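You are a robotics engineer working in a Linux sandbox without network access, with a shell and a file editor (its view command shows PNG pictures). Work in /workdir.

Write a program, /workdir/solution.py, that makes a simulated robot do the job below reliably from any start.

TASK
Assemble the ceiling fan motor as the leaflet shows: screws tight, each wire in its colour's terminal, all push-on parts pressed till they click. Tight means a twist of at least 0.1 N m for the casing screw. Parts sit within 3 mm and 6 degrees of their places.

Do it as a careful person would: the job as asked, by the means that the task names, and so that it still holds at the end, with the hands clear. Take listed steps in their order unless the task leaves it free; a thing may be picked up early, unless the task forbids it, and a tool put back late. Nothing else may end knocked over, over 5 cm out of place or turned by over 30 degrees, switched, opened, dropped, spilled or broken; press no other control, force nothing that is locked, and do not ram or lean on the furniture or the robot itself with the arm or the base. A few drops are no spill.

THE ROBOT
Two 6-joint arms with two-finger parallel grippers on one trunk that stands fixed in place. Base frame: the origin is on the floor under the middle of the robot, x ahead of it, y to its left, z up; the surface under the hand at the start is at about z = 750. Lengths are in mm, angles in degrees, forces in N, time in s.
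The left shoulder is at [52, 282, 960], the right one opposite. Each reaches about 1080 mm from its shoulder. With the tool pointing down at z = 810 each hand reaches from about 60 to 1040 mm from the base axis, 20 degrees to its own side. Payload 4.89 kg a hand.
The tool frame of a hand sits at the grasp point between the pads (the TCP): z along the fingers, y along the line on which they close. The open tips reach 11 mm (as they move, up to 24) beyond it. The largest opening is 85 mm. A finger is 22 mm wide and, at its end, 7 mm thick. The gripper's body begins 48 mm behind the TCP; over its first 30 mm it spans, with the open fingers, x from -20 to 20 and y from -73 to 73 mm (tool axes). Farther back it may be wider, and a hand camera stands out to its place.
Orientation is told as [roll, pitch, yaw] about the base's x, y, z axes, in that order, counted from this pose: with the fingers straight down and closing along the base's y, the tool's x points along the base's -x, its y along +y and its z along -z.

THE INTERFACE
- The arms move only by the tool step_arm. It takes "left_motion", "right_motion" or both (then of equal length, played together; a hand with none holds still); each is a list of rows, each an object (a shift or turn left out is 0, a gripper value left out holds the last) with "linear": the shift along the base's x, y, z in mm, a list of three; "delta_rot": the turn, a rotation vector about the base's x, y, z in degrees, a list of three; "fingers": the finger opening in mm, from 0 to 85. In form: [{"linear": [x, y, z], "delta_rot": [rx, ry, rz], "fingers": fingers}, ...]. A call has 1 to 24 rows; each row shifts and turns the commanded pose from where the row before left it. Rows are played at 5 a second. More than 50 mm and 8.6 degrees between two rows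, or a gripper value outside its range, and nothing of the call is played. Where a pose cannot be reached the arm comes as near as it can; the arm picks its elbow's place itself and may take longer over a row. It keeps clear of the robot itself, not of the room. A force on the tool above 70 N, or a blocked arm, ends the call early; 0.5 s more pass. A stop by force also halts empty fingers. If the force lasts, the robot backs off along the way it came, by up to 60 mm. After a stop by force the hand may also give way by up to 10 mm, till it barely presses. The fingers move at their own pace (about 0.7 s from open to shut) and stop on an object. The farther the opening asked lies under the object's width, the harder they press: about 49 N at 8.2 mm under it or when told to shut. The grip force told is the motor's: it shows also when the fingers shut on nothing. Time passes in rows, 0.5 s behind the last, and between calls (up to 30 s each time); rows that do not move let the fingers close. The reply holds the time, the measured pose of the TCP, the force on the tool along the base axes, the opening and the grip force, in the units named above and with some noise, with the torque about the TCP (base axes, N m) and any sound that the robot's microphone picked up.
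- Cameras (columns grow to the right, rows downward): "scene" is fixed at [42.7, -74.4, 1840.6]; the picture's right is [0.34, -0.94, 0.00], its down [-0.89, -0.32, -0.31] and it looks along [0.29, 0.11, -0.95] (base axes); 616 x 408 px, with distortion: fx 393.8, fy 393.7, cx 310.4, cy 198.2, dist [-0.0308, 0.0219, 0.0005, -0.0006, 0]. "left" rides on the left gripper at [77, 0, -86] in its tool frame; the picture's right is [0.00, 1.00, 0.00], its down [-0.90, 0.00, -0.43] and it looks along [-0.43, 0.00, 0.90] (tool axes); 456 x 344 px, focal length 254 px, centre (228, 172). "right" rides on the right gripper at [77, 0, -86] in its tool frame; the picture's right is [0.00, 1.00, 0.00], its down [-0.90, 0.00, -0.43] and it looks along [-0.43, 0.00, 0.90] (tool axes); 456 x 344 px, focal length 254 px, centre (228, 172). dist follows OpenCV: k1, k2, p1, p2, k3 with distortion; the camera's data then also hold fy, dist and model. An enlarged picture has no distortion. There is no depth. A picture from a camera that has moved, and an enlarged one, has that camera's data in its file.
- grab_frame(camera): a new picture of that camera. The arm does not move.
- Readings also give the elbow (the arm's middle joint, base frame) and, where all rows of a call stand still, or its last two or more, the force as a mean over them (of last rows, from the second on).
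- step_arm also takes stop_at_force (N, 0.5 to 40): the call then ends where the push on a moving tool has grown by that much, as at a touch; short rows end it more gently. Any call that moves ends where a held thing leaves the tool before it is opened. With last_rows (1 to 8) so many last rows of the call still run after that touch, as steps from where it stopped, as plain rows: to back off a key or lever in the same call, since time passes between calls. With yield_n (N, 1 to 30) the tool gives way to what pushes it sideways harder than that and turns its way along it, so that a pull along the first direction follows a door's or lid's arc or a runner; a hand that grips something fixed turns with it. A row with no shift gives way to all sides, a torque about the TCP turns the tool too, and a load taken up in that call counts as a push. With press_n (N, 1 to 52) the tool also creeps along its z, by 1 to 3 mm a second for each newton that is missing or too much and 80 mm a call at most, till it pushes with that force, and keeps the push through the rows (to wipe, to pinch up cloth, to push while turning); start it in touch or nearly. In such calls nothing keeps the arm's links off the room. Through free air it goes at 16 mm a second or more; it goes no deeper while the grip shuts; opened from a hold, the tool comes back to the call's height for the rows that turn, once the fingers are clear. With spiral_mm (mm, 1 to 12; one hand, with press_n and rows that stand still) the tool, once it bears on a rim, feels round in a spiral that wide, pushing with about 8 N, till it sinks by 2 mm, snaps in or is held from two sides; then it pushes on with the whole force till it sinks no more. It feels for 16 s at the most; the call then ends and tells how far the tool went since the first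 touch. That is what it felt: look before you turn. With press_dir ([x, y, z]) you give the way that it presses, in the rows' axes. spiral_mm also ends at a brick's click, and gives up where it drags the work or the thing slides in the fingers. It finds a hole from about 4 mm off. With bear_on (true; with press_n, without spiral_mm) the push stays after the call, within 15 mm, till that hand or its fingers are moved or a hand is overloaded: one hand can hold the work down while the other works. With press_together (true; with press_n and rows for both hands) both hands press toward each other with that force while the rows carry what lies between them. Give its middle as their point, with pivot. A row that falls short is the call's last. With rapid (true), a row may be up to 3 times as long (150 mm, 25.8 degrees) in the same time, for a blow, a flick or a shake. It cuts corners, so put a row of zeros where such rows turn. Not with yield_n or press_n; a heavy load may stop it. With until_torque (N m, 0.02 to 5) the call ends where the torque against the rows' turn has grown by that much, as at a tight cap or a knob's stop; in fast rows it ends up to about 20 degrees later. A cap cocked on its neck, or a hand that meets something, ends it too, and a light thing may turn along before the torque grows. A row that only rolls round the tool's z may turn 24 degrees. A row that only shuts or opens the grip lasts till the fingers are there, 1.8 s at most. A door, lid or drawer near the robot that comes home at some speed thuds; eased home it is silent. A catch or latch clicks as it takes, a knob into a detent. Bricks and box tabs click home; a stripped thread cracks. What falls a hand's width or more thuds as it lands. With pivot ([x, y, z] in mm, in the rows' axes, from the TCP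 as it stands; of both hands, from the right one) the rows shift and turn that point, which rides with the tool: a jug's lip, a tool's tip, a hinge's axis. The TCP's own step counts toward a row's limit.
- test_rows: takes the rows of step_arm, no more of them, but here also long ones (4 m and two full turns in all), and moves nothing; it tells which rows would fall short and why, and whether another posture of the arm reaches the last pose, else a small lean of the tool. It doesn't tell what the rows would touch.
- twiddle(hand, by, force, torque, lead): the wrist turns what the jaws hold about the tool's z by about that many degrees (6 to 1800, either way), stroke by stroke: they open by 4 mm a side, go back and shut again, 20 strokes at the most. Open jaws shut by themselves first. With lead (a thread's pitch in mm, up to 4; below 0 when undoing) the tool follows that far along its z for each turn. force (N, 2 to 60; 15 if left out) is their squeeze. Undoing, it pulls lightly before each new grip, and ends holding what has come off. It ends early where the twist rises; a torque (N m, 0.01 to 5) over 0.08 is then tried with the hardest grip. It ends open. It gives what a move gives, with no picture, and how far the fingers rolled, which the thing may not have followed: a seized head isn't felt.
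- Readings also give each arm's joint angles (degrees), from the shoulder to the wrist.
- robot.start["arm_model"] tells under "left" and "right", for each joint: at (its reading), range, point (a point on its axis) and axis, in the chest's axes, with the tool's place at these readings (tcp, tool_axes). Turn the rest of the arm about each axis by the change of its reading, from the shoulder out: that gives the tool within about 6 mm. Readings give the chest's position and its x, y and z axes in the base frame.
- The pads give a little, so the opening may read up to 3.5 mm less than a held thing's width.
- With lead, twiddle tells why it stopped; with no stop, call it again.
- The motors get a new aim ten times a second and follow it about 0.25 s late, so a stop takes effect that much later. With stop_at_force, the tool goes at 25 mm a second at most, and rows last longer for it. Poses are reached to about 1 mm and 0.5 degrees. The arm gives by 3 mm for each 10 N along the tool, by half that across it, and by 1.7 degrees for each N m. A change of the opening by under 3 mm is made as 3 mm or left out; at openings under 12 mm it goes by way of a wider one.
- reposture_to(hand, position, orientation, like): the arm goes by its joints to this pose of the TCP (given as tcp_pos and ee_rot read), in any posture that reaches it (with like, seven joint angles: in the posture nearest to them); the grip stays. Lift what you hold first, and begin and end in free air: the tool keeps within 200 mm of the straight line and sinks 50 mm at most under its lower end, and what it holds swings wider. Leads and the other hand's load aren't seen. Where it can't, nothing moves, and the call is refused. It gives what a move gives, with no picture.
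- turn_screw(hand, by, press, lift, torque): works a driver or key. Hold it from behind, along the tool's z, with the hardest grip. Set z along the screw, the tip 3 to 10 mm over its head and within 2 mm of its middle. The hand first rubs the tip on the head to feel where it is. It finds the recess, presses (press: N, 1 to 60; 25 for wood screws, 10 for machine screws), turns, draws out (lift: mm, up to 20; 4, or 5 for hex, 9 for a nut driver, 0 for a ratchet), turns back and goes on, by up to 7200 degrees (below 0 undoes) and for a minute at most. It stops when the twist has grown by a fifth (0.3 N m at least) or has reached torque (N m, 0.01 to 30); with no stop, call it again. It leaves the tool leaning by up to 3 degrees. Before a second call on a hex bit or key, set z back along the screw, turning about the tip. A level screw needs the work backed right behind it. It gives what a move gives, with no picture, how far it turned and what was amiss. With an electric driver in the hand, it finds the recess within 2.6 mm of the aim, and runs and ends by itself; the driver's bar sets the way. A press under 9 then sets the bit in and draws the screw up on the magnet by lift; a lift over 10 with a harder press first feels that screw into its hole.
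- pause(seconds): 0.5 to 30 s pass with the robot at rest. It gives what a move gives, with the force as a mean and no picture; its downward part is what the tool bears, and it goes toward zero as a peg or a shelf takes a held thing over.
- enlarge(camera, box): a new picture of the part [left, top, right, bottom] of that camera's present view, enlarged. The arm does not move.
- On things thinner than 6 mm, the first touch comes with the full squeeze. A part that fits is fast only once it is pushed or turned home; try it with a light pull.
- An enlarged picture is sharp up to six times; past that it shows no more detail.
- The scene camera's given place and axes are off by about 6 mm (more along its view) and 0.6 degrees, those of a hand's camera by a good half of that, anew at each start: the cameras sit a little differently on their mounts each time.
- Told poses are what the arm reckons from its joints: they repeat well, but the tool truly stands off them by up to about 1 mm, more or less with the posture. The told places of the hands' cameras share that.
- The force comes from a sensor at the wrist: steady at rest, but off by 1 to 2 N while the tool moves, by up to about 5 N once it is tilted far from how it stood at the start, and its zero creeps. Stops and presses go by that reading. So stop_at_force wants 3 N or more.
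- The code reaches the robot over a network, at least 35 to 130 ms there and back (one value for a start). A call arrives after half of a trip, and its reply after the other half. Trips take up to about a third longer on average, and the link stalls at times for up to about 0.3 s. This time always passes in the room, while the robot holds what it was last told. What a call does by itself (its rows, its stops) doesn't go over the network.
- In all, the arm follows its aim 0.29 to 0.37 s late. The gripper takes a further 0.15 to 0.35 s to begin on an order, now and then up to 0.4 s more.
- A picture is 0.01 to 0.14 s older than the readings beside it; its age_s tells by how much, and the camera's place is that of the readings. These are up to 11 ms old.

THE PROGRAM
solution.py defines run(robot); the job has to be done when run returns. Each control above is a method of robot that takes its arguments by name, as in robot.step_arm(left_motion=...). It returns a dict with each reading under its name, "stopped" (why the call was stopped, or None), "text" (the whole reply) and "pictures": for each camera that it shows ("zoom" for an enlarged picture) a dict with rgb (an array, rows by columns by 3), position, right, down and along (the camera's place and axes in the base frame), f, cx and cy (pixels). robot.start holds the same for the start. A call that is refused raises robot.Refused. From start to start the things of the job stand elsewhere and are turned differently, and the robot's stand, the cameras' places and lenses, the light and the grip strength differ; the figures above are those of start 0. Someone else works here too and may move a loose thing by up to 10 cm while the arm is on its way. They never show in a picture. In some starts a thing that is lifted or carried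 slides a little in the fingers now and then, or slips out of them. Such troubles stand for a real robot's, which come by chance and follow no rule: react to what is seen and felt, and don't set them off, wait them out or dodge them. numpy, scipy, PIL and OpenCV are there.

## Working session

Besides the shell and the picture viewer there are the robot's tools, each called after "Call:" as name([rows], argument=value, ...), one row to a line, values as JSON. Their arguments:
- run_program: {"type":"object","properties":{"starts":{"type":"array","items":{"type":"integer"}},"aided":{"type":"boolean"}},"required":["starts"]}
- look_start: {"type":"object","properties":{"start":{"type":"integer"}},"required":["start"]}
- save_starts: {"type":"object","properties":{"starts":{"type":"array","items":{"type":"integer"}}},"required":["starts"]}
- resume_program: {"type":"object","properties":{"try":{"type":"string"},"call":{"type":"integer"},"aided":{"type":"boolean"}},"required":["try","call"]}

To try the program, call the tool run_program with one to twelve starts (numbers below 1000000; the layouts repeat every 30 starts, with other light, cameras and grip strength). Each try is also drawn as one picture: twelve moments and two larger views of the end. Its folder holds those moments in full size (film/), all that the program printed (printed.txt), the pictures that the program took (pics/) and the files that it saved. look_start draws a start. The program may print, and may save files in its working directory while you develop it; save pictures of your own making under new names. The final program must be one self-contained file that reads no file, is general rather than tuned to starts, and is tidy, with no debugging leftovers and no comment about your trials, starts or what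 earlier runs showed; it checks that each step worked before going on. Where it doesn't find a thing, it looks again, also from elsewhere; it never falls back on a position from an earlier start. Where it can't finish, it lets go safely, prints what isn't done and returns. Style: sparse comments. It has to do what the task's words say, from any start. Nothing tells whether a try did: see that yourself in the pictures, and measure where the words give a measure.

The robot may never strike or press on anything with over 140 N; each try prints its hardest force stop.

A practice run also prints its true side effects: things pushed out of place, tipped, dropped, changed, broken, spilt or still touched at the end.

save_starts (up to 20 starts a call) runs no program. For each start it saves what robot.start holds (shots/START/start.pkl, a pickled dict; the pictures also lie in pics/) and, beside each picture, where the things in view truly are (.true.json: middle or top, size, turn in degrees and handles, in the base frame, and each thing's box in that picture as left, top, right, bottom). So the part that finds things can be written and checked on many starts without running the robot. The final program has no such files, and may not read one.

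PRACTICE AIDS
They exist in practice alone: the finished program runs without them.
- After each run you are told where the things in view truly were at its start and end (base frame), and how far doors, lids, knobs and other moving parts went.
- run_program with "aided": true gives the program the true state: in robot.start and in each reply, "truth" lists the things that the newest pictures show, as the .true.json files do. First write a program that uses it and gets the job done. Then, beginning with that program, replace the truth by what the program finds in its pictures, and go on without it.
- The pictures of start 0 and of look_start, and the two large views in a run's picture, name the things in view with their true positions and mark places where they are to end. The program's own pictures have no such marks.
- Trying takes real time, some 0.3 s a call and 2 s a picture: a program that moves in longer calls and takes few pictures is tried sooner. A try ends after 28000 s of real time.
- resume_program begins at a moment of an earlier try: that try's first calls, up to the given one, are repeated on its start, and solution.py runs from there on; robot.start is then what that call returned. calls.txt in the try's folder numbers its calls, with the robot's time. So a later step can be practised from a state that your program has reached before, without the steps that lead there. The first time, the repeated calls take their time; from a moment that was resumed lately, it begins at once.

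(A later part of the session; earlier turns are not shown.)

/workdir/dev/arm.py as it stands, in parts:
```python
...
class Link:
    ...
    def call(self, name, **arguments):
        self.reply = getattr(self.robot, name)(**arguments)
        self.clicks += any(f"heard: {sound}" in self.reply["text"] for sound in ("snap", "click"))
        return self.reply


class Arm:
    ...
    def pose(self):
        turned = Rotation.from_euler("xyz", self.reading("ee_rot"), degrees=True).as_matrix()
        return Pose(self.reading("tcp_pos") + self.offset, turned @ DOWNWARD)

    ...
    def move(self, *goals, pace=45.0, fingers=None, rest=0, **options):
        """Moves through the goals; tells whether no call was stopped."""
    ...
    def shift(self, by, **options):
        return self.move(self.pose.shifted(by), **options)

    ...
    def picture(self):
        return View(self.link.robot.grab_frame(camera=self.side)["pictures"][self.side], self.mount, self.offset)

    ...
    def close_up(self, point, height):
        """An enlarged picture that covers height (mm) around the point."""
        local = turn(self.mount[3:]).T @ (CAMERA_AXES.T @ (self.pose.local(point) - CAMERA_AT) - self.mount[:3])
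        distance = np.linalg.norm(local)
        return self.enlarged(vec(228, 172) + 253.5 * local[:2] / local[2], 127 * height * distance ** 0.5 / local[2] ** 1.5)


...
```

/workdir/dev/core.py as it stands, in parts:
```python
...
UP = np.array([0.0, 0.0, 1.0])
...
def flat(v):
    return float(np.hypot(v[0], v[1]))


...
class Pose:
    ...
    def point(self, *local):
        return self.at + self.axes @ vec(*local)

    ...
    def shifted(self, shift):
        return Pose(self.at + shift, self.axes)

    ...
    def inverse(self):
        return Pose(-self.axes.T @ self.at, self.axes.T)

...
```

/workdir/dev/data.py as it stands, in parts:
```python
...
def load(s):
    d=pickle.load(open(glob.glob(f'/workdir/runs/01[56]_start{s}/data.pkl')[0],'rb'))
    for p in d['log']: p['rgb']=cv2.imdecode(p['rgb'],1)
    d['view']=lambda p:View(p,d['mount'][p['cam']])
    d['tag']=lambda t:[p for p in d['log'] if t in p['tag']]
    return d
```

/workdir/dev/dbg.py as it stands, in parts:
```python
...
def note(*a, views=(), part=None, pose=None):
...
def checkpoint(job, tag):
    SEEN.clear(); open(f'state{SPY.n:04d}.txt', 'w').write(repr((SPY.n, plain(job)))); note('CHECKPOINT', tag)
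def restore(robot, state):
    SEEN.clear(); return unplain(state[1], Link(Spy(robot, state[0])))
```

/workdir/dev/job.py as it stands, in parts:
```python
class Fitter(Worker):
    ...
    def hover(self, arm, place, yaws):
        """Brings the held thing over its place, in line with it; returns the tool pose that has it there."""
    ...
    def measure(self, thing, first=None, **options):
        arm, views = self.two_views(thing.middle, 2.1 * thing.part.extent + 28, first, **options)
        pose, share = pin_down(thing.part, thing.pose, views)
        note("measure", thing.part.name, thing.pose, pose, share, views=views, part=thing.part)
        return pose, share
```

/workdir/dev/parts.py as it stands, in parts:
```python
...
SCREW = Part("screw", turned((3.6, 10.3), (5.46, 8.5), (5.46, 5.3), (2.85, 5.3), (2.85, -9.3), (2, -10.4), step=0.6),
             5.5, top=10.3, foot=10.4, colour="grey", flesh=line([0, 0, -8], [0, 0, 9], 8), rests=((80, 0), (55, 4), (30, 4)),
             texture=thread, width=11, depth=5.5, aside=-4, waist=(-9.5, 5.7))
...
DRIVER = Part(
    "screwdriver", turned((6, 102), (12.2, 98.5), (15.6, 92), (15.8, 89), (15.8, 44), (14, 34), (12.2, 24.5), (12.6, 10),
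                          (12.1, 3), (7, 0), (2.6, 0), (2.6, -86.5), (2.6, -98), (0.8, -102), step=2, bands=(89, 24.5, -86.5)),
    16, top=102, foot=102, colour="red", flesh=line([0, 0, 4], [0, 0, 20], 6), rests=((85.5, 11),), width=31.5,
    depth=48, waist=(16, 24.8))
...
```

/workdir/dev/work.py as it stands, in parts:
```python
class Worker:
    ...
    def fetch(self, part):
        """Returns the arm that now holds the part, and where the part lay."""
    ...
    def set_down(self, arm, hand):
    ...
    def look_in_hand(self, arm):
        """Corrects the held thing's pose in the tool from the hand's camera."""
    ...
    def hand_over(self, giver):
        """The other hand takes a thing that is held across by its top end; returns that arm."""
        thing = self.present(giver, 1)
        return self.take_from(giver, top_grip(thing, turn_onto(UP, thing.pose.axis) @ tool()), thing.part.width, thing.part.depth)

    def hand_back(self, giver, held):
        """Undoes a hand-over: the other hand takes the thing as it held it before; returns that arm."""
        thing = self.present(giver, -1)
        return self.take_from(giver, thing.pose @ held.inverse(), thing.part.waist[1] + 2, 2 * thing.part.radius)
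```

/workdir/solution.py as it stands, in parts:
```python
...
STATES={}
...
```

```bash
cd /workdir; cat dev/job.py dev/x2.py dev/dbg.py dev/build.py dev/ll.sh dev/vv.py
```

```text
class Fitter(Worker):
    """Puts the motor together."""

    def hand_for(self, arm, place, yaw):
        """The tool pose, turned about that far, that brings the held thing to the place."""
        held, period = arm.load.pose, arm.load.part.period
        if period:
            yaw += wrap(place.yaw - Pose(held.at, tool(yaw) @ held.axes).yaw, period)
        axes = turn_onto(tool(yaw) @ held.axis, place.axis) @ tool(yaw)
        return Pose(place.at - axes @ held.at, axes)

    def height_over(self, arm, place):
        return place.local((arm.pose @ arm.load.pose).at)[2]

    def hover(self, arm, place, yaws):
        """Brings the held thing over its place, in line with it; returns the tool pose that has it there."""
        yaw = next((yaw for yaw in yaws if self.can_do(arm, self.hand_for(arm, place, yaw))), None)
        if yaw is None:
            raise Trouble(f"the {arm.side} arm cannot bring the {arm.load.part.name} to its place")
        self.travel(arm, self.hand_for(arm, place, yaw), margin=8, rest=1)
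        self.look_in_hand(arm)
        hand = self.hand_for(arm, place, yaw)
        arm.settle(hand.shifted(self.height_over(arm, place) * place.axis))
        return hand

    def insert(self, arm, place, yaws, stop=0.0, snug=4.0):
        """Guides the held thing down until it bears, or is stop (mm) over its place."""
        hand = self.hover(arm, place, yaws)
        felt = arm.touch(hand.shifted((stop - 1) * place.axis), 8)
        note("insert", felt, self.height_over(arm, place), hand.at)
        self.check_load(arm)
        if felt and self.height_over(arm, place) > stop + snug:
            arm.press(12, 3, spiral_mm=4)
            note("spiral", self.height_over(arm, place))
            arm.press(2)
            if self.height_over(arm, place) > stop + 1:
                arm.touch(arm.pose.shifted((stop - 1 - self.height_over(arm, place)) * place.axis), 8)
            note("after spiral", self.height_over(arm, place))

    def push(self, arm, forces):
        clicks = self.link.clicks
        for force in forces:
            arm.press(force)
            if self.link.clicks > clicks:
                break
        arm.press(2)
        return self.link.clicks > clicks

    def thumb(self, arm, top, opening=0, yaw=0):
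        hand = Pose(top + tip_reach(opening) * UP, tool(yaw))
        if flat(arm.pose.at - hand.at) > 3 or abs(arm.yaw - yaw) > 3:
            self.travel(arm, hand, fingers=opening)
        else:
            arm.move(hand.shifted(max(12, arm.pose.at[2] - hand.at[2]) * UP))
            arm.grip(opening)
        arm.touch(hand.shifted(-3 * UP))
        before = arm.pose.at[2] - hand.at[2]
        clicked = self.push(arm, (15, 28, 40, 50))
        note("thumb", clicked, before, arm.pose.at[2] - hand.at[2])
        arm.shift(10 * UP)
        return clicked

    def measure(self, thing, first=None, **options):
        arm, views = self.two_views(thing.middle, 2.1 * thing.part.extent + 28, first, **options)
        pose, share = pin_down(thing.part, thing.pose, views)
        note("measure", thing.part.name, thing.pose, pose, share, views=views, part=thing.part)
        return pose, share


def run(robot):
    import traceback
    s = which(robot); j = Fitter(Spy(robot)); j.settle_in(); checkpoint(j, 'settled'); S = j.casing
    ANY = (0, 30, -30, 60, -60, 90, -90)
    def simple(part, place, yaws=ANY, stop=0, forces=(15, 28, 38), opening=None):
        for attempt in range(3):
            try:
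                arm, _ = j.fetch(part)
                if abs(arm.load.pose.axis[2]) < 0.7: arm = j.hand_over(arm)
                j.insert(arm, place, yaws(arm) if callable(yaws) else yaws, stop)
                break
            except Trouble as e:
                note('TROUBLE', e)
                for a in j.arms:
                    if a.load: j.lay_down(a)
        else: raise Stuck('gave up')
        clicked = j.push(arm, forces) if forces else False
        note('pushed', clicked, j.height_over(arm, place))
        thing = j.release(arm); thing.pose = place
        if opening is not None and not clicked: j.thumb(arm, place.point(0, 0, part.top), opening, arm.yaw)
        return arm, thing
    def look(arm, thing, **k):
        thing.pose, share = j.measure(thing, arm, **k); checkpoint(j, thing.part.name)
        if share < 0.4 and thing.part in (STATOR, UPPER_CASING): raise Stuck('bad')
        return thing.pose
    def shaft(arm):
        j.top = j.measure(Thing(SHAFT_TOP, j.top), arm)[0]; checkpoint(j, 'shaft'); return j.top
    try:
        red = look(*simple(RED_BEARING, Pose(S.point(0, 0, 4)), stop=2, forces=(), opening=0))
        arm, t = simple(ROTOR, Pose([*red.at[:2], S.at[2] + 21.5]), lambda a: np.sign(a.load.pose.at[1]) * vec(30, -90, 150), forces=(10,)); rotor = look(arm, t)
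        red = j.measure(Thing(RED_BEARING, red), arm)[0]
        arm, t = simple(STATOR, Pose(red.at + 14 * UP)); stator = look(arm, t); j.top = Pose(stator.point(0, 0, 97.8)); top = shaft(arm)
        arm, t = simple(SPACER, Pose([*top.at[:2], stator.at[2] + 11.8]), stop=15.5, forces=()); look(arm, t)
        arm, t = simple(UPPER_CASING, Pose([*top.at[:2], S.at[2] + 23.3], turn_z(S.yaw))); upper = look(arm, t); top = shaft(arm)
        arm, t = simple(BLUE_BEARING, Pose([*top.at[:2], upper.at[2] + 43.3]), stop=2, forces=(), opening=19); blue = look(arm, t); top = shaft(arm)
        if s % 2:
            for angle, yaws in ((0, (165, -165, 150, -150)), (120, (-60,)), (240, (60,))):
                hole = j.measure(Thing(SCREW_HOLE, Pose([*(top.at + 87 * heading(S.yaw + angle))[:2], S.at[2] + 19])), arm, yaws=(wrap(angle + 90, 180),))[0]
                arm, t = simple(SCREW, Pose([*hole.at[:2], S.at[2] + 19 + 10.4 - 4]), yaws, forces=(8,))
                t.pose = Pose(t.pose.at + 2 * UP); look(arm, t, yaws=(wrap(angle + 90, 180),))
            return
        arm, t = simple(COLLAR, Pose([*top.at[:2], blue.at[2] + 10]), opening=18); collar = look(arm, t)
        arm, t = simple(HOLDER, Pose([*top.at[:2], collar.at[2] + 18]), (0,), opening=18); holder = look(arm, t)
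        arm, t = simple(CAPACITOR, Pose(holder.point(*CUP_AT) + 8 * UP), (-90, 90), opening=0); look(arm, t, yaws=(-90, 90))
        for c in ('red', 'blue', 'black'):
            arm, t = simple(WIRES[c], Pose(holder.point(*TERMINAL_AT[c]) + 16 * UP), (0,)); look(arm, t, yaws=(90,))
        top = shaft(arm)
        arm, t = simple(CAP, Pose(top.at + 3 * UP), (90, -90), opening=0); look(arm, t)
    except Exception as e:
        print(traceback.format_exc()); note('FAILED', e)
        for arm in j.arms: note('view', views=[arm.picture()])


import pickle, time, base64, zlib
LOG = open('log.txt', 'w', buffering=1)
SPY = None
def fmt(x):
    if isinstance(x, Pose): return f"<{x.at[0]:.1f},{x.at[1]:.1f},{x.at[2]:.1f} t{x.tilt:.1f} b{bearing(x.axis):.0f} y{x.yaw:.1f}>"
    if isinstance(x, np.ndarray): return '[' + ','.join(f'{v:.1f}' for v in x.ravel()) + ']'
    if isinstance(x, (float, np.floating)): return f'{x:.2f}'
    if isinstance(x, (list, tuple)): return '(' + ' '.join(fmt(v) for v in x) + ')'
    return str(x)
def note(*a, views=(), part=None, pose=None):
    LOG.write(f'#{SPY.n} t{SPY.t:.0f} ' + ' '.join(fmt(x) for x in a) + '\n')
    pose = pose or next((x for x in a[::-1] if isinstance(x, Pose)), None)
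    ims = []
    for v in views:
        im = np.clip(v.rgb, 0, 255).astype(np.uint8).copy()
        if part is not None and pose is not None:
            for u, w in v.project(pose.edges(part.shape(pose.local(v.eye)))[:, :3]):
                x, y = int(round(u)), int(round(w))
                if 0 <= x < im.shape[1] - 1 and 0 <= y < im.shape[0] - 1: im[y:y + 2, x:x + 2] = (0, 255, 0)
        cv2.putText(im, f'{SPY.n} {a[0]}', (3, 14), 0, 0.5, (255, 255, 0), 1)
        ims.append(im)
    for i, im in enumerate(ims): cv2.imwrite(f'v{SPY.n:04d}_{i}.jpg', im[..., ::-1])
    if views:
        pickle.dump(dict(what=a[0], part=part and part.name, pose=pose and (pose.at, pose.axes), truth=SPY.truth, views=[dict(rgb=cv2.imencode('.png', v.rgb.astype(np.uint8))[1], eye=v.eye, axes=v.axes, f=v.f, centre=v.centre) for v in views]), open(f'd{SPY.n:04d}.pkl', 'wb'))
        key = part and {'red bearing': 'red-sealed', 'blue bearing': 'blue-sealed', 'upper casing': 'upper', 'screw': 'casing screw', 'rubber cap': 'shaft cap', 'shaft': 'stator', 'screw hole': 'lower'}.get(part.name, part.name)
        for t in SPY.truth:
            if key and key in t['name']: LOG.write(f"   truth {t['name']} {t['centre']} z{t['foot_top_z']} tilt {t['tilt']} yaw {t['yaw']}\n".replace(', ', ',').replace('.0', ''))
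class Spy:
    def __init__(s, robot, n=0):
        global SPY
        SPY = s; s.robot = robot; s.start = robot.start; s.Refused = robot.Refused; s.truth = []; s.n = n; s.t = 0
    def __getattr__(s, name):
        def f(**k):
            r = getattr(s.robot, name)(**k); s.n += 1; s.t = r.get('t', s.t)
            if r.get('pictures'): s.truth = r.get('truth', [])
            if name == 'test_rows':
                if 'short' in r['text']: LOG.write(f"  {s.n} test {list(k)[0][0]} {r['text'][:150]}\n")
            elif name not in ('enlarge', 'grab_frame'):
                h = k.get('hand') or ('left' if 'left_motion' in k else 'right')
                rows = k.get(h + '_motion', [])
                extra = [l[:400] for l in r['text'].split('\n') if not l.startswith(('left_', 'right_', 'left joints', 'right joints', 'chest', 't:'))]
                opts = ' '.join(f'{a}={b}' for a, b in k.items() if 'motion' not in a and a != 'hand')
                fin = ''.join(f" f={q['fingers']:.0f}" for q in rows if 'fingers' in q)
                LOG.write(f"  {s.n} {h[0].upper()}{len(rows) or name} {opts}{fin} p{r[h+'_tcp_pos']} r{r[h+'_ee_rot']} F{r[h+'_force']} T{r[h+'_ft_torque']} op{r[h+'_opening']} ".replace(', ', ',') + ' '.join('TOUCH' if 'changed by as much' in e else e for e in extra) + '\n')
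            return r
        return f
class _P(pickle.Pickler):
    def persistent_id(s, o):
        if isinstance(o, Part): return 'P' + o.name
        if isinstance(o, Link): return 'L'
    def reducer_override(s, o):
        return NotImplemented
def plain(o):
    if isinstance(o, Part): return ('Part', o.name)
    if isinstance(o, Link): return ('Link',)
    if isinstance(o, np.ndarray): return ('arr', o.tolist())
    if isinstance(o, (np.floating, np.integer, np.bool_)): return o.item()
    if isinstance(o, dict): return ('dict', [(plain(k), plain(v)) for k, v in o.items()])
    if isinstance(o, (list, tuple)): return ('list', [plain(v) for v in o])
    if hasattr(o, '__dict__'):
        if id(o) in SEEN: return ('ref', SEEN[id(o)])
        SEEN[id(o)] = len(SEEN)
        return ('obj', type(o).__name__, SEEN[id(o)], plain(vars(o)))
    return o
def unplain(o, link):
    if not isinstance(o, tuple): return o
    if o[0] == 'Part': return next(p for p in PARTS + [SHAFT_TOP, LOWER_CASING, SCREW_HOLE] if p.name == o[1])
    if o[0] == 'Link': return link
    if o[0] == 'arr': return np.array(o[1], float)
    if o[0] == 'dict': return {unplain(k, link): unplain(v, link) for k, v in o[1]}
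    if o[0] == 'list': return [unplain(v, link) for v in o[1]]
    if o[0] == 'ref': return SEEN[o[1]]
    x = SEEN[o[2]] = object.__new__(globals()[o[1]]); x.__dict__.update(unplain(o[3], link)); return x
SEEN = {}
def checkpoint(job, tag):
    SEEN.clear(); open(f'state{SPY.n:04d}.txt', 'w').write(repr((SPY.n, plain(job)))); note('CHECKPOINT', tag)
def restore(robot, state):
    SEEN.clear(); return unplain(state[1], Link(Spy(robot, state[0])))
import sys,glob
# build.py test.py [RUN_START:CALL ...]  -> solution.py
src=''.join(open(f'/workdir/dev/{f}.py').read() for f in ('core','parts','arm','setup','bench','work','job','dbg'))
src+='\nSTATES={}\n'
for a in sys.argv[2:]:
    run,call=a.split(':'); r,s=run.split('_')
    src+=f"STATES[{a!r}]={open(f'/workdir/runs/{int(r):03d}_start{s}/state{int(call):04d}.txt').read()}\n"
import pickle
src+='STARTS='+repr({s:pickle.load(open(f'/workdir/shots/{s}/start.pkl','rb'))['left_tcp_pos'] for s in range(10)})+'''
def which(robot): return min(STARTS,key=lambda s:np.linalg.norm(np.subtract(STARTS[s],robot.start['left_tcp_pos'])))
'''
src+=open('/workdir/dev/'+sys.argv[1]).read()
compile(src,'solution.py','exec')
open('/workdir/solution.py','w').write(src)
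#!/bin/bash
# ll.sh RUN_START first last [width]: log slice
d=$(printf "/workdir/runs/%03d_start%s" ${1%_*} ${1#*_})
awk -v a=$2 -v b=$3 '{n=$1; sub("#","",n); if (n ~ /^[0-9]+$/) cur=n+0; if (cur>=a && cur<=b) print}' $d/log.txt | grep -v CHECKPOINT | cut -c1-${4:-170}
import sys,glob
from PIL import Image
# vv.py RUN_START first last [cols scale]
r,s=sys.argv[1].split('_'); d=f'/workdir/runs/{int(r):03d}_start{s}'
fs=[f for f in sorted(glob.glob(d+'/v*.jpg')) if int(sys.argv[2])<=int(f.split('/')[-1][1:5])<=int(sys.argv[3])]
cols=int(sys.argv[4]) if len(sys.argv)>4 else 4; sc=float(sys.argv[5]) if len(sys.argv)>5 else 1
ims=[Image.open(f) for f in fs]; w,h=int(457*sc),int(345*sc)
M=Image.new('RGB',(w*cols,h*((len(ims)+cols-1)//cols)))
for k,i in enumerate(ims): M.paste(i.resize((w,h),Image.LANCZOS),((k%cols)*w,(k//cols)*h))
M.save('/workdir/m.png'); print(len(ims))
```

View /workdir/start0/pics/000_scene.png

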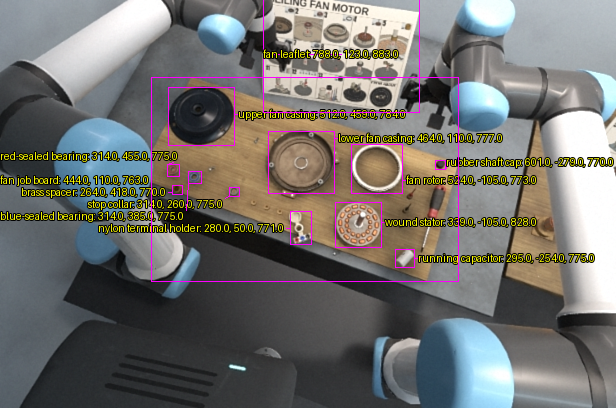

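```bash
cd /workdir; ls runs/018_start3 | grep -v '^[vd][0-9]' | tr '\n' ' '; echo; tail -3 runs/018_start3/calls.txt | cut -c1-200; head -5 runs/018_start3/calls.txt | cut -c1-200; tail -30 runs/018_start3/log.txt | cut -c1-200; nproc; free -g
```

```text
calls.txt film film.png log.txt pics printed.txt solution.py state0054.txt state0088.txt state0117.txt state0153.txt state0158.txt state0187.txt state0219.txt state0224.txt state0257.txt state0263.txt state0308.txt state0354.txt state0423.txt 
421 671.5 s enlarge
422 673.4 s step_arm
423 673.5 s enlarge
1 2.3 s step_arm
2 4.0 s step_arm
3 4.1 s grab_frame
4 6.8 s step_arm
5 6.9 s enlarge
  400 R17  f=23 p[598.6,131.9,928.4] r[44.7,-0.4,0.0] F[-0.5,2.7,0.2] T[-0.32,-0.12,-0.03] op23.7 
  401 R2  p[599.2,132.5,929.1] r[44.4,-0.7,-0.6] F[-0.4,2.6,-0.5] T[-0.25,-0.09,-0.01] op23.7 
  402 R2  p[598.7,133.0,929.0] r[45.1,-0.7,-0.1] F[0.1,2.3,-0.2] T[-0.24,-0.05,0.03] op23.7 
  403 R11 stop_at_force=5.0 p[598.9,146.8,914.5] r[44.7,-0.4,-0.1] F[-1.3,2.4,0.0] T[-0.26,-0.19,-0.11] op23.7 
  404 R1  f=0 p[598.9,147.1,914.9] r[44.5,-0.8,-0.1] F[-0.8,3.7,0.7] T[-0.14,-0.12,0.0] op10.4 
  405 R1  p[598.9,147.1,914.8] r[44.5,-0.7,-0.1] F[-0.9,4.2,1.0] T[-0.19,-0.14,-0.01] op10.4 
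  406 L1  f=17 p[603.2,186.9,905.1] r[0.0,35.6,90.3] F[1.0,0.4,0.9] T[-0.01,0.07,-0.09] op16.8 
  407 L5  p[602.7,231.5,966.2] r[0.0,35.6,90.3] F[0.6,0.9,0.5] T[-0.1,0.02,-0.05] op16.8 
  408 L15  p[429.6,359.8,1440.1] r[0.1,0.0,0.1] F[0.7,0.7,-0.2] T[-0.12,0.1,0.0] op16.8 
  410 R13  p[517.4,-119.4,868.4] r[-0.2,-0.2,59.8] F[0.5,1.0,0.0] T[-0.14,0.07,0.01] op10.4 
#411 t655 in hand screw <-3.8,-1.0,29.5 t179.7 b-86 y93.7> <-3.9,-0.3,29.4 t179.1 b-109 y48.3> 0.75
   truth casing screw [521,35,796] z[786,806] tilt 0 yaw 24
   truth casing screw [652,-40,796] z[786,806] tilt 0 yaw -105
   truth casing screw [520,-116,839] z[829,849] tilt 1 yaw -38
  412 R2  p[518.1,-118.3,868.5] r[-0.7,-0.1,59.8] F[-0.7,0.9,0.0] T[-0.12,-0.1,0.02] op10.4 
  413 R2  p[518.0,-120.1,868.5] r[-1.2,0.0,60.3] F[-0.5,1.4,0.3] T[-0.2,-0.07,0.01] op10.4 
  414 R22 stop_at_force=8 p[518.2,-120.3,826.5] r[-0.8,-0.6,59.8] F[0.2,0.7,0.5] T[-0.11,0.03,0.02] op10.4 
#414 t662 insert False -0.90 [518.1,-119.0,827.5]
  415 R4 press_n=8 p[518.2,-119.9,825.6] r[-0.7,-0.7,59.8] F[-1.7,-0.9,8.2] T[-0.03,0.07,0.02] op10.4 
  416 R4 press_n=2 p[518.3,-119.9,825.6] r[-0.7,-0.6,59.8] F[0.1,0.8,0.3] T[-0.09,0.01,0.01] op10.4 
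#416 t665 pushed False -1.80
  417 R1  f=18 p[518.3,-120.1,824.6] r[-0.7,-0.6,59.8] F[-0.1,1.3,0.8] T[-0.19,-0.02,0.01] op18.9 
  419 R1  p[518.0,-120.2,860.4] r[-0.7,-0.7,59.8] F[-0.3,0.8,0.6] T[-0.12,-0.04,0.0] op18.9 
  420 R15  f=85 p[579.9,-149.6,889.0] r[0.1,0.1,-29.8] F[0.1,0.8,-0.6] T[-0.14,0.01,0.0] op84.8 
  422 R6  f=85 p[523.3,-118.6,872.3] r[0.1,0.1,-29.8] F[1.2,1.2,0.7] T[-0.18,0.15,0.0] op84.8 
#423 t673 measure screw <520.7,-115.9,800.1 t0.0 b0 y0.0> <520.1,-115.7,794.8 t1.7 b-161 y0.0> 0.57
   truth casing screw [521,35,796] z[786,806] tilt 0 yaw 24
   truth casing screw [651,-41,796] z[786,806] tilt 0 yaw -105
   truth casing screw [521,-116,796] z[786,806] tilt 0 yaw -38
#423 t673 CHECKPOINT screw
2
               total        used        free      shared  buff/cache   available
Mem:               3           0           3           0           0           3
Swap:              0           0           0
```

```bash
cd /workdir; cat dev/x1.py | head -50; ls runs; grep -n -i "driver" runs/017_start*/log.txt | cut -c1-220 | head -30
```

```text
def run(robot):
    s = which(robot); j = Fitter(Spy(robot)); j.settle_in(); checkpoint(j, 'settled'); S = j.casing
    def simple(part, place, yaw=0, stop=0, forces=(15, 28, 38), opening=None, suits=lambda g: True, lift=0):
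        arm = j.fetch(part, suits)
        if abs(arm.load.pose.axis[2]) < 0.7: arm = j.hand_over(arm)
        j.insert(arm, place, yaw(arm) if callable(yaw) else yaw, stop)
        clicked = j.push(arm, forces) if forces else False
        note('pushed', clicked, j.height_over(arm, place))
        thing = j.release(arm); thing.pose = place
        if opening is not None and not clicked: j.thumb(arm, place.point(0, 0, part.top), opening, arm.yaw)
        return arm, thing
    def look(arm, thing):
        thing.pose = j.measure(arm, thing)[0]; checkpoint(j, thing.part.name); return thing.pose
    def shaft(arm):
        j.top = j.measure(arm, Thing(SHAFT_TOP, j.top))[0]; checkpoint(j, 'shaft'); return j.top
    try:
        if s in (0, 1, 5):
            red = look(*simple(RED_BEARING, Pose(S.point(0, 0, 4)), stop=2, forces=(), opening=0))
            def rotor_yaw(arm):
                side = np.sign(arm.load.pose.at[1]); return 30 * side
            arm, t = simple(ROTOR, Pose(S.point(0, 0, 21.5)), rotor_yaw, forces=(10,)); rotor = look(arm, t)
            for a in (60, 180, 300): j.thumb(arm, rotor.at + 68 * heading(a), 0, wrap(a + 90, 180))
            look(arm, t)
            arm, t = simple(STATOR, Pose(red.at + 14 * UP)); stator = look(arm, t); j.top = Pose(stator.point(0, 0, 97.8)); top = shaft(arm)
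            arm, t = simple(SPACER, Pose([*top.at[:2], stator.at[2] + 11.8]), stop=15.5, forces=()); look(arm, t)
            arm, t = simple(UPPER_CASING, Pose([*top.at[:2], S.at[2] + 23.3], turn_z(S.yaw))); upper = look(arm, t); top = shaft(arm)
            arm, t = simple(BLUE_BEARING, Pose([*top.at[:2], upper.at[2] + 43.3]), stop=2, forces=(), opening=19); blue = look(arm, t); top = shaft(arm)
            arm, t = simple(COLLAR, Pose([*top.at[:2], blue.at[2] + 10]), opening=18); collar = look(arm, t)
            arm, t = simple(HOLDER, Pose([*top.at[:2], collar.at[2] + 18]), lambda a: 90 * np.sign(wrap(-Pose([0,0,0], tool(0) @ a.load.pose.axes).yaw)), opening=18); holder = look(arm, t)
            arm, t = simple(CAPACITOR, Pose(holder.point(*CUP_AT) + 8 * UP), 90, opening=0); look(arm, t)
            for c in ('red', 'blue', 'black'):
                arm, t = simple(WIRES[c], Pose(holder.point(*TERMINAL_AT[c]) + 16 * UP)); look(arm, t)
            top = shaft(arm)
            arm, t = simple(CAP, Pose(top.at + 3 * UP), 90, opening=0); look(arm, t)
        else:
            for part in (SCREW, CAPACITOR, DRIVER):
                arm = j.hand_over(j.fetch(part))
                j.travel(arm, Pose(j.bench.free_spot(arm.sign) + 60 * UP, tool()), rest=2); j.look_in_hand(arm)
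                if part is not DRIVER: j.lay_down(arm)
                checkpoint(j, part.name)
    except (Trouble, Stuck) as e:
        print(e); note('FAILED', e)
        for arm in j.arms: note('view', views=[arm.picture()])
002_start0
003_start7
004_start7
005_start0
006_start0
007_start0
008_start0
009_start0
010_start0
011_start0
012_start0
013_start0
014_start0
015_start1
015_start2
015_start9
016_start0
016_start3
016_start4
016_start5
016_start6
016_start7
016_start8
017_start0
017_start1
017_start2
017_start4
017_start5
017_start8
018_start0
018_start1
018_start2
018_start3
018_start5
018_start8
runs/017_start0/log.txt:32:#54 t61 spot screwdriver (([-35.0,-405.0] 0.52) ([70.0,-420.0] 0.34))
runs/017_start1/log.txt:32:#54 t61 spot screwdriver (([-35.0,-402.0] 0.48) ([47.0,-421.0] 0.34))
runs/017_start2/log.txt:32:#54 t64 spot screwdriver (([-34.0,-402.0] 0.52) ([49.0,-423.0] 0.36))
runs/017_start4/log.txt:32:#54 t63 spot screwdriver (([-34.0,-405.0] 0.50) ([47.0,-420.0] 0.41))
runs/017_start4/log.txt:170:#160 t277 inspect screwdriver right 0 <479.4,-344.2,773.2 t85.5 b-0 y-4.8> 0.74
runs/017_start4/log.txt:171:#161 t277 pick screwdriver right <495.4,-344.3,786.2 t180.0 b0 y179.5> 24.80 36.80 9.00
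runs/017_start4/log.txt:179:#169 t298 in hand screwdriver <15.6,-0.3,13.4 t94.4 b-180 y-4.2> <15.6,-0.3,13.4 t94.4 b-180 y-4.2> 0.46 <16.2,-0.4,13.0 t93.8 b-180 y-3.0> 0.48
runs/017_start4/log.txt:192:#181 t323 in hand screwdriver <0.0,0.0,77.4 t180.0 b0 y180.0> <5.8,-1.5,80.2 t180.0 b0 y180.0> 0.36 <0.6,-1.7,92.3 t179.5 b-56 y-112.0> 0.45
runs/017_start4/log.txt:193:#181 t323 CHECKPOINT screwdriver
runs/017_start5/log.txt:32:#54 t64 spot screwdriver (([-37.0,-405.0] 0.47) ([47.0,-422.0] 0.34) ([60.0,-343.0] 0.23))
runs/017_start8/log.txt:32:#54 t65 spot screwdriver (([-36.0,-405.0] 0.52) ([46.0,-422.0] 0.35) ([58.0,-343.0] 0.21))
runs/017_start8/log.txt:149:#142 t255 inspect screwdriver right 0 <430.3,-394.4,774.2 t85.3 b-0 y3.3> 0.75
runs/017_start8/log.txt:150:#143 t255 pick screwdriver right <446.2,-394.5,787.3 t180.0 b0 y179.7> 24.80 36.80 9.00
runs/017_start8/log.txt:158:#151 t275 in hand screwdriver <16.3,1.2,14.0 t94.5 b-180 y4.2> <16.4,-0.1,14.0 t94.5 b-180 y4.2> 0.51 <17.1,0.1,13.7 t94.3 b-180 y4.6> 0.56
runs/017_start8/log.txt:171:#163 t304 in hand screwdriver <0.0,0.0,77.4 t180.0 b0 y180.0> <6.8,-2.0,80.6 t180.0 b0 y180.0> 0.35 <0.6,-2.1,94.6 t179.6 b12 y24.0> 0.45
runs/017_start8/log.txt:172:#163 t304 CHECKPOINT screwdriver
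```

```bash
cd /workdir; cat > dev/x3.py <<'EOF'


def run(robot):
    import traceback
    key = min(STATES, key=lambda k: abs(ORIG[k] - robot.start['t']))
    j = restore(robot, STATES[key]); S = j.casing
    try:
        screws = [t for t in j.bench.things if t.part is SCREW and flat(t.pose.at - S.at) < 100]
        note('screws', [t.pose for t in screws])
        giver, lay = j.fetch(DRIVER); held = giver.load.pose; hand0 = giver.pose.shifted(-25 * UP)
        arm = j.hand_over(giver); checkpoint(j, 'driver')
        for t in screws:
            place = Pose([*t.pose.at[:2], S.at[2] + 23 + 10.3 + 102])
            hand = j.hover(arm, place, (0,))
            tip = (arm.pose @ arm.load.pose).point(0, 0, -102)
            note('tip', tip, views=[arm.close_up(tip, 50)], part=DRIVER, pose=arm.pose @ arm.load.pose)
            arm.move(hand.shifted(6 * UP), pace=10, rest=1)
            tip = (arm.pose @ arm.load.pose).point(0, 0, -102)
            note('tip', tip, views=[arm.close_up(tip, 50)], part=DRIVER, pose=arm.pose @ arm.load.pose)
            for _ in range(3):
                r = j.link.call('turn_screw', hand=arm.side, by=4000, press=10, torque=0.25)
                print(r['text'][-700:]); print({k: v for k, v in r.items() if not k.startswith(('left', 'right', 'chest', 'text', 'pictures', 'truth'))})
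                tip = (arm.pose @ arm.load.pose).point(0, 0, -102)
                note('tip', tip, views=[arm.close_up(tip, 50)], part=DRIVER, pose=arm.pose @ arm.load.pose)
                if r['stopped'] or 'twist' in r['text']: break
            arm.shift(20 * UP, pace=10)
            checkpoint(j, 'screw')
        j.hand_back(arm, held); checkpoint(j, 'back')
        j.look_in_hand(giver)
        j.set_down(giver, Pose(lay.at, lay.axes) @ giver.load.pose.inverse())
        j.measure(j.bench.things[-1], giver)
    except Exception as e:
        print(traceback.format_exc()); note('FAILED', e)
        for arm in j.arms: note('view', views=[arm.picture()])
ORIG = {'18_3:423': 673.5}
EOF
python3 dev/build.py x3.py 18_3:423
```

```text
(no output)
```

Call:
resume_program(try="018_start3", call=423, aided=true)

```text
start 3: the program ran to its end; ended at 734 s after 37 calls; force stops 0; side effects: fan driver is still touched; picture: runs/019_start3/film.png
truly, at the start (base frame, mm): fan rotor middle [624.0, -255.0, 773.0], turned -90.0 degrees; wound stator middle [454.0, -245.0, 828.0], turned -70.0 degrees; brass spacer middle [473.0, 131.0, 770.0], turned 174.0 degrees; upper fan casing middle [618.0, 313.0, 784.0], turned -174.0 degrees; stop collar middle [414.0, 110.0, 775.0], turned -90.0 degrees; red-sealed bearing middle [414.0, 305.0, 775.0], turned -90.0 degrees; blue-sealed bearing middle [414.0, 235.0, 775.0], turned -90.0 degrees; casing screw middle [337.0, 149.0, 754.0], turned 159.0 degrees; casing screw middle [589.0, 143.0, 766.0], turned 1.0 degrees; casing screw middle [339.0, 92.0, 754.0], turned 136.0 degrees; nylon terminal holder middle [399.0, -29.0, 771.0], turned -47.0 degrees; running capacitor middle [381.0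, -439.0, 775.0], turned -26.0 degrees; red wire tail middle [574.0, -370.0, 798.0], turned -90.0 degrees; blue wire tail middle [484.0, -370.0, 798.0], turned -90.0 degrees; black wire tail middle [529.0, -370.0, 798.0], turned -90.0 degrees; rubber shaft cap middle [724.0, -391.0, 770.0], turned 170.0 degrees
truly, at the end (base frame, mm): wound stator middle [564.0, -41.0, 829.0], turned -71.0 degrees; upper fan casing middle [565.0, -41.0, 811.0], turned 150.0 degrees; stop collar middle [414.0, 110.0, 775.0], turned -90.0 degrees; blue-sealed bearing middle [565.0, -41.0, 831.0], turned -90.0 degrees; casing screw middle [521.0, 35.0, 796.0], turned 24.0 degrees; casing screw middle [651.0, -41.0, 796.0], turned -105.0 degrees; casing screw middle [521.0, -116.0, 796.0], turned -38.0 degrees; nylon terminal holder middle [399.0, -29.0, 771.0], turned -47.0 degrees; running capacitor middle [381.0, -439.0, 775.0], turned -26.0 degrees; red wire tail middle [574.0, -370.0, 798.0], turned -90.0 degrees; blue wire tail middle [484.0, -370.0, 798.0], turned -90.0 degrees; black wire tail middle [529.0, -370.0, 798.0], turned -90.0 degrees; rubber shaft cap middle [724.0, -391.0, 770.0], turned 170.0 degrees; red screwdriver middle [652.0, -45.0, 914.0], turned -92.0 degrees; lower fan casing middle [564.0, -41.0, 777.0], turned -90.0 degrees; fan job board middle [544.0, -40.0, 763.0], turned -90.0 degrees
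Traceback (most recent call last):
  File "solution.py", line 1413, in run
    r = j.link.call('turn_screw', hand=arm.side, by=4000, press=10, torque=0.25)
  File "solution.py", line 622, in call
    self.reply = getattr(self.robot, name)(**arguments)
                 ~~~~~~~~~~~~~~~~~~~~~~~~~^^^^^^^^^^^^^
  File "solution.py", line 1343, in f
    r = getattr(s.robot, name)(**k); s.n += 1; s.t = r.get('t', s.t)
Refused: null is not a number from 0 to 20
```

```bash
cd /workdir; cut -c1-200 runs/019_start3/log.txt | tail -48; python3 dev/vv.py 19_3 0 999 4 1; ls runs/019_start3 | grep state; tail -3 runs/019_start3/calls.txt
```

```text
#423 t0 screws (<651.5,-41.2,793.8 t1.1 b43 y-0.0> <520.7,35.1,796.6 t1.0 b-68 y-0.0> <520.1,-115.7,794.8 t1.7 b-161 y0.0>)
  425 R1  p[523.1,-118.3,881.3] r[0.1,0.1,-29.8] F[0.3,0.9,-0.1] T[-0.13,0.04,0.0] op84.8 
  426 R15  f=85 p[543.4,-445.2,982.4] r[-0.3,-0.2,-0.2] F[-0.2,1.2,0.2] T[-0.18,-0.02,0.01] op84.8 
  428 R7  f=85 p[455.4,-443.4,948.9] r[0.1,0.1,-0.2] F[0.7,1.1,0.1] T[-0.17,0.08,0.01] op84.8 
#429 t680 inspect screwdriver right <530.9,-444.5,771.5 t84.3 b-1 y-0.9> 0.74
#430 t680 pick screwdriver right <546.8,-444.7,786.4 t180.0 b0 y179.5> 24.80 36.80 9.00
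  431 R7  f=37 p[546.1,-445.5,828.6] r[0.2,-0.2,-0.2] F[0.5,1.3,0.8] T[-0.2,0.07,0.02] op37.1 
  432 R2  p[547.1,-444.7,829.8] r[-0.2,0.1,-0.7] F[0.8,1.8,0.9] T[-0.28,0.1,0.02] op37.1 
  433 R2  p[546.9,-444.8,828.9] r[-0.2,0.1,-0.7] F[0.4,1.8,-0.1] T[-0.26,0.06,0.01] op37.1 
  434 R22 stop_at_force=5.0 p[546.8,-445.2,786.9] r[0.5,0.1,-0.2] F[0.3,1.7,0.7] T[-0.24,0.03,0.01] op37.1 
  435 R1  f=0 p[546.9,-445.2,787.0] r[0.5,0.1,-0.2] F[-0.1,1.7,0.9] T[-0.21,-0.02,0.01] op27.2 
  436 R1  p[546.9,-445.2,787.0] r[0.5,0.1,-0.2] F[0.5,1.4,0.8] T[-0.19,0.05,0.01] op27.2 
  437 R5  p[546.8,-445.1,812.1] r[0.5,0.1,-0.2] F[0.3,1.8,-0.2] T[-0.27,0.05,0.01] op27.2 
  438 R16  p[605.4,-329.8,927.6] r[-0.6,-39.3,90.5] F[-0.4,1.8,-1.5] T[-0.19,-0.1,-0.01] op27.2 
#439 t701 in hand screwdriver <15.9,0.2,15.6 t95.8 b-180 y-0.6> <16.4,-0.1,15.0 t95.1 b-180 y-0.6> 0.71
#439 t701 handover <605.6,-332.7,905.7 t45.6 b90 y88.9> <605.4,-277.4,959.9 t134.4 b-90 y-179.6>
  440 L17  f=44 p[604.8,-232.6,1003.7] r[-45.4,-0.4,-0.1] F[0.8,0.5,0.8] T[-0.02,0.03,-0.07] op44.0 
  441 L2  p[605.8,-231.4,1004.1] r[-45.8,-0.1,-0.1] F[0.6,0.3,0.4] T[-0.06,0.02,-0.05] op44.0 
  442 L2  p[605.9,-233.0,1003.8] r[-45.8,-0.1,-0.1] F[0.5,0.8,1.0] T[-0.04,0.0,-0.04] op44.0 
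  443 L24 stop_at_force=5.0 p[604.9,-266.3,970.1] r[-45.4,-0.4,0.4] F[0.7,1.0,1.5] T[-0.01,0.01,-0.06] op44.0 
  444 L8 stop_at_force=5.0 p[605.5,-278.2,958.9] r[-45.0,0.0,0.4] F[0.3,0.6,1.2] T[-0.02,-0.01,-0.03] op44.0 
  445 L1  f=0 p[605.5,-278.0,959.0] r[-45.0,0.0,0.4] F[0.4,1.8,1.3] T[-0.02,-0.02,-0.02] op30.1 
  446 L1  p[605.5,-278.0,959.0] r[-45.0,0.0,0.4] F[0.5,1.7,1.2] T[0.03,0.03,-0.04] op30.1 
  447 R1  f=39 p[605.6,-330.0,927.4] r[-0.6,-39.3,90.5] F[0.0,1.7,-0.2] T[-0.2,-0.03,0.03] op39.2 
  448 R5  p[605.0,-376.7,985.2] r[-0.6,-39.3,90.4] F[-0.4,2.6,-0.8] T[-0.23,-0.09,-0.02] op39.2 
  449 R15  p[429.0,-359.9,1440.5] r[0.2,-0.3,-0.3] F[0.7,1.2,0.2] T[-0.18,0.08,-0.01] op39.2 
#449 t726 CHECKPOINT driver
  451 L12  p[651.5,-40.2,1008.2] r[0.5,0.1,0.0] F[0.1,0.1,-1.1] T[-0.04,0.01,0.0] op30.1 
#452 t729 in hand screwdriver <0.1,-1.0,76.6 t179.4 b104 y-63.0> <0.5,-2.1,77.5 t179.0 b82 y-107.0> 0.59
  453 L2  p[651.5,-40.4,1007.9] r[0.9,-0.3,0.0] F[0.1,0.1,-0.9] T[-0.04,-0.01,0.0] op30.1 
  454 L2  p[652.7,-40.4,1008.3] r[1.2,0.1,0.0] F[0.6,-0.2,-0.8] T[0.01,0.07,-0.01] op30.1 
#455 t732 tip [652.2,-40.6,828.7]
  456 L3  p[652.3,-40.8,991.6] r[0.9,0.5,0.0] F[0.5,0.1,-0.8] T[-0.04,0.05,0.0] op30.1 
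#457 t733 tip [650.5,-41.9,812.1]
#457 t733 FAILED null is not a number from 0 to 20
#458 t733 view
#459 t733 view
8
state0449.txt
457 733.3 s enlarge
458 733.5 s grab_frame
459 733.6 s grab_frame
```

View /workdir/m.png

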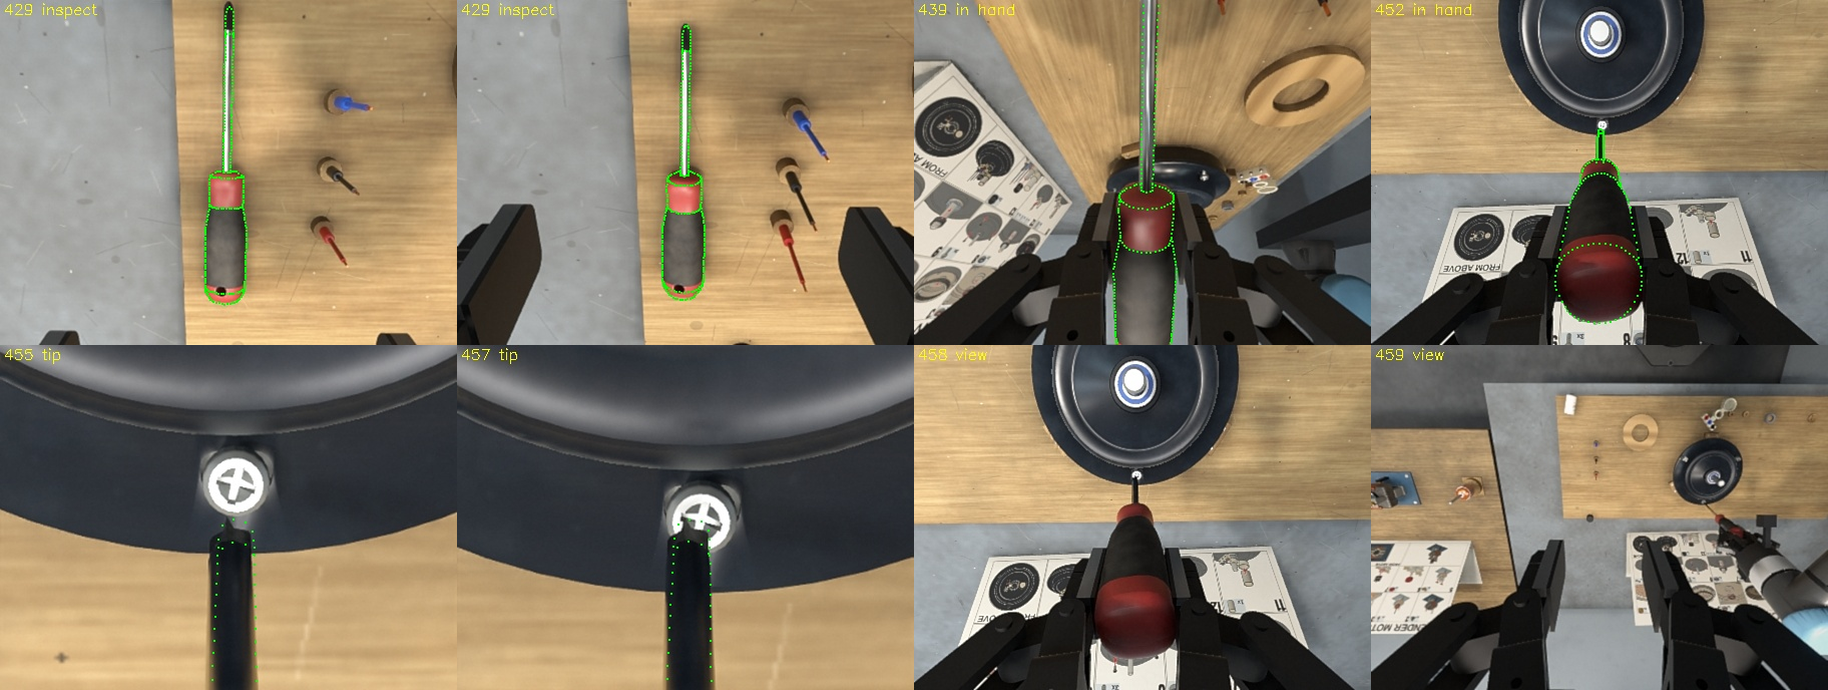

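```bash
cd /workdir; python3 - <<'EOF'
s=open('dev/x3.py').read()
s=s.replace("""            arm.move(hand.shifted(6 * UP), pace=10, rest=1)
""","""            arm.move(hand.shifted(6 * UP), pace=10, rest=1)
            for _ in range(6):
                miss = place.point(0, 0, -96) - (arm.pose @ arm.load.pose).point(0, 0, -102)
                note('miss', miss)
                if flat(miss) < 0.7: break
                arm.shift(miss, rest=1)
""").replace("press=10, torque=0.25","press=10, lift=4, torque=0.25")
open('dev/x3.py','w').write(s)
EOF
python3 dev/build.py x3.py 18_3:423
```

```text
(no output)
```

Call:
resume_program(try="018_start3", call=423, aided=true)

```text
start 3: the program ran to its end; ended at 1036 s after 79 calls; force stops 0; side effects: fan driver is still touched; picture: runs/020_start3/film.png
truly, at the start (base frame, mm): fan rotor middle [624.0, -255.0, 773.0], turned -90.0 degrees; wound stator middle [454.0, -245.0, 828.0], turned -70.0 degrees; brass spacer middle [473.0, 131.0, 770.0], turned 174.0 degrees; upper fan casing middle [618.0, 313.0, 784.0], turned -174.0 degrees; stop collar middle [414.0, 110.0, 775.0], turned -90.0 degrees; red-sealed bearing middle [414.0, 305.0, 775.0], turned -90.0 degrees; blue-sealed bearing middle [414.0, 235.0, 775.0], turned -90.0 degrees; casing screw middle [337.0, 149.0, 754.0], turned 159.0 degrees; casing screw middle [589.0, 143.0, 766.0], turned 1.0 degrees; casing screw middle [339.0, 92.0, 754.0], turned 136.0 degrees; nylon terminal holder middle [399.0, -29.0, 771.0], turned -47.0 degrees; running capacitor middle [381.0, -439.0, 775.0], turned -26.0 degrees; red wire tail middle [574.0, -370.0, 798.0], turned -90.0 degrees; blue wire tail middle [484.0, -370.0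, 798.0], turned -90.0 degrees; black wire tail middle [529.0, -370.0, 798.0], turned -90.0 degrees; rubber shaft cap middle [724.0, -391.0, 770.0], turned 170.0 degrees
truly, at the end (base frame, mm): wound stator middle [564.0, -41.0, 829.0], turned -71.0 degrees; upper fan casing middle [565.0, -41.0, 811.0], turned 150.0 degrees; stop collar middle [414.0, 110.0, 775.0], turned -90.0 degrees; blue-sealed bearing middle [565.0, -41.0, 831.0], turned -90.0 degrees; casing screw middle [520.0, 34.0, 796.0], turned -38.0 degrees; casing screw middle [521.0, -116.0, 796.0], turned -115.0 degrees; nylon terminal holder middle [399.0, -29.0, 771.0], turned -47.0 degrees; running capacitor middle [381.0, -439.0, 775.0], turned -26.0 degrees; red wire tail middle [574.0, -370.0, 798.0], turned -90.0 degrees; blue wire tail middle [484.0, -370.0, 798.0], turned -90.0 degrees; black wire tail middle [529.0, -370.0, 798.0], turned -90.0 degrees; rubber shaft cap middle [724.0, -391.0, 770.0], turned 170.0 degrees; red screwdriver middle [606.0, -333.0, 909.0], turned -92.0 degrees; lower fan casing middle [564.0, -41.0, 777.0], turned -90.0 degrees; fan job board middle [544.0, -40.0, 763.0], turned -90.0 degrees; fan leaflet middle [878.0, -50.0, 883.0], turned -88.0 degrees

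left_opening: 29.1
left_gripper_force: 48.1
left_joint angles: [27.8, 37.6, 0.0, 63.5, 100.2, 90.1, 65.1]
left_elbow: [285.9, 292.8, 1297.0]
right_tcp_pos: [430.5, -359.8, 1440.0]
right_ee_rot: [-0.3, 0.0, 0.0]
right_force: [0.5, 1.4, 0.9]
right_ft_torque: [-0.2, 0.07, 0.03]
right_opening: 38.7
right_gripper_force: 0.1
right_joint angles: [-11.5, -0.6, 0.0, 41.4, 40.8, 90.3, -11.5]
right_elbow: [57.1, -412.1, 1385.1]
chest position: [0.1, -0.0, 960.0]
chest axes: [[1.0, 0.0, 0.0001], [0.0, 1.0, -0.0001], [-0.0001, 0.0001, 1.0]]
turned: 370.0
stopped: the twist has grown
{'stopped': 'the twist has grown', 't': 876.7, 'turned': 370.0}
.5, 0.4, -1.6]
left_mean force: [0.11, 0.23, 1.32]
left_ft_torque: [-0.08, -0.06, 0.0]
left_opening: 29.1
left_gripper_force: 47.4
left_joint angles: [27.3, 18.5, 0.0, 92.3, 107.5, 90.3, -9.4]
left_elbow: [175.9, 352.0, 1363.0]
right_tcp_pos: [430.7, -359.8, 1439.9]
right_ee_rot: [-0.3, 0.1, 0.0]
right_force: [0.6, 0.4, -0.3]
right_mean force: [0.08, 0.35, 0.07]
right_ft_torque: [-0.06, 0.08, 0.02]
right_opening: 38.7
right_gripper_force: 0.1
right_joint angles: [-11.5, -0.6, 0.0, 41.4, 40.8, 90.3, -11.5]
right_elbow: [57.1, -412.1, 1385.1]
chest position: [0.1, 0.1, 960.0]
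chest axes: [[1.0, 0.0, 0.0], [0.0, 1.0, -0.0001], [0.0, 0.0001, 1.0]]
turned: 0.0
stopped: the bit has found no recess
{'stopped': 'the bit has found no recess', 't': 949.9, 'turned': 0.0}
, -104.5, 981.8]
left_ee_rot: [-0.7, -1.4, -165.4]
left_force: [0.0, -0.2, -1.9]
left_ft_torque: [0.01, -0.01, -0.02]
left_opening: 29.1
left_gripper_force: 47.7
left_joint angles: [37.4, 29.9, 0.0, 75.2, 103.7, 89.3, -128.0]
left_elbow: [224.0, 285.9, 1328.0]
right_tcp_pos: [430.8, -359.9, 1439.9]
right_ee_rot: [-0.3, 0.0, 0.0]
right_force: [0.1, 0.3, 0.0]
right_ft_torque: [-0.03, 0.0, 0.02]
right_opening: 38.7
right_gripper_force: 0.1
right_joint angles: [-11.5, -0.6, 0.0, 41.4, 40.8, 90.3, -11.5]
right_elbow: [57.1, -412.1, 1385.1]
chest position: [0.2, -0.0, 960.0]
chest axes: [[1.0, 0.0, 0.0], [0.0, 1.0, 0.0], [0.0, 0.0, 1.0]]
turned: 615.0
stopped: it turns freely and follows no thread
{'stopped': 'it turns freely and follows no thread', 't': 1005.7, 'turned': 615.0}
Traceback (most recent call last):
  File "solution.py", line 1426, in run
    j.look_in_hand(giver)
    ~~~~~~~~~~~~~~^^^^^^^
  File "solution.py", line 1195, in look_in_hand
    raise Trouble(f"the {part.name} sits badly in the fingers")
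<run_path>.Trouble: the screwdriver sits badly in the fingers
```

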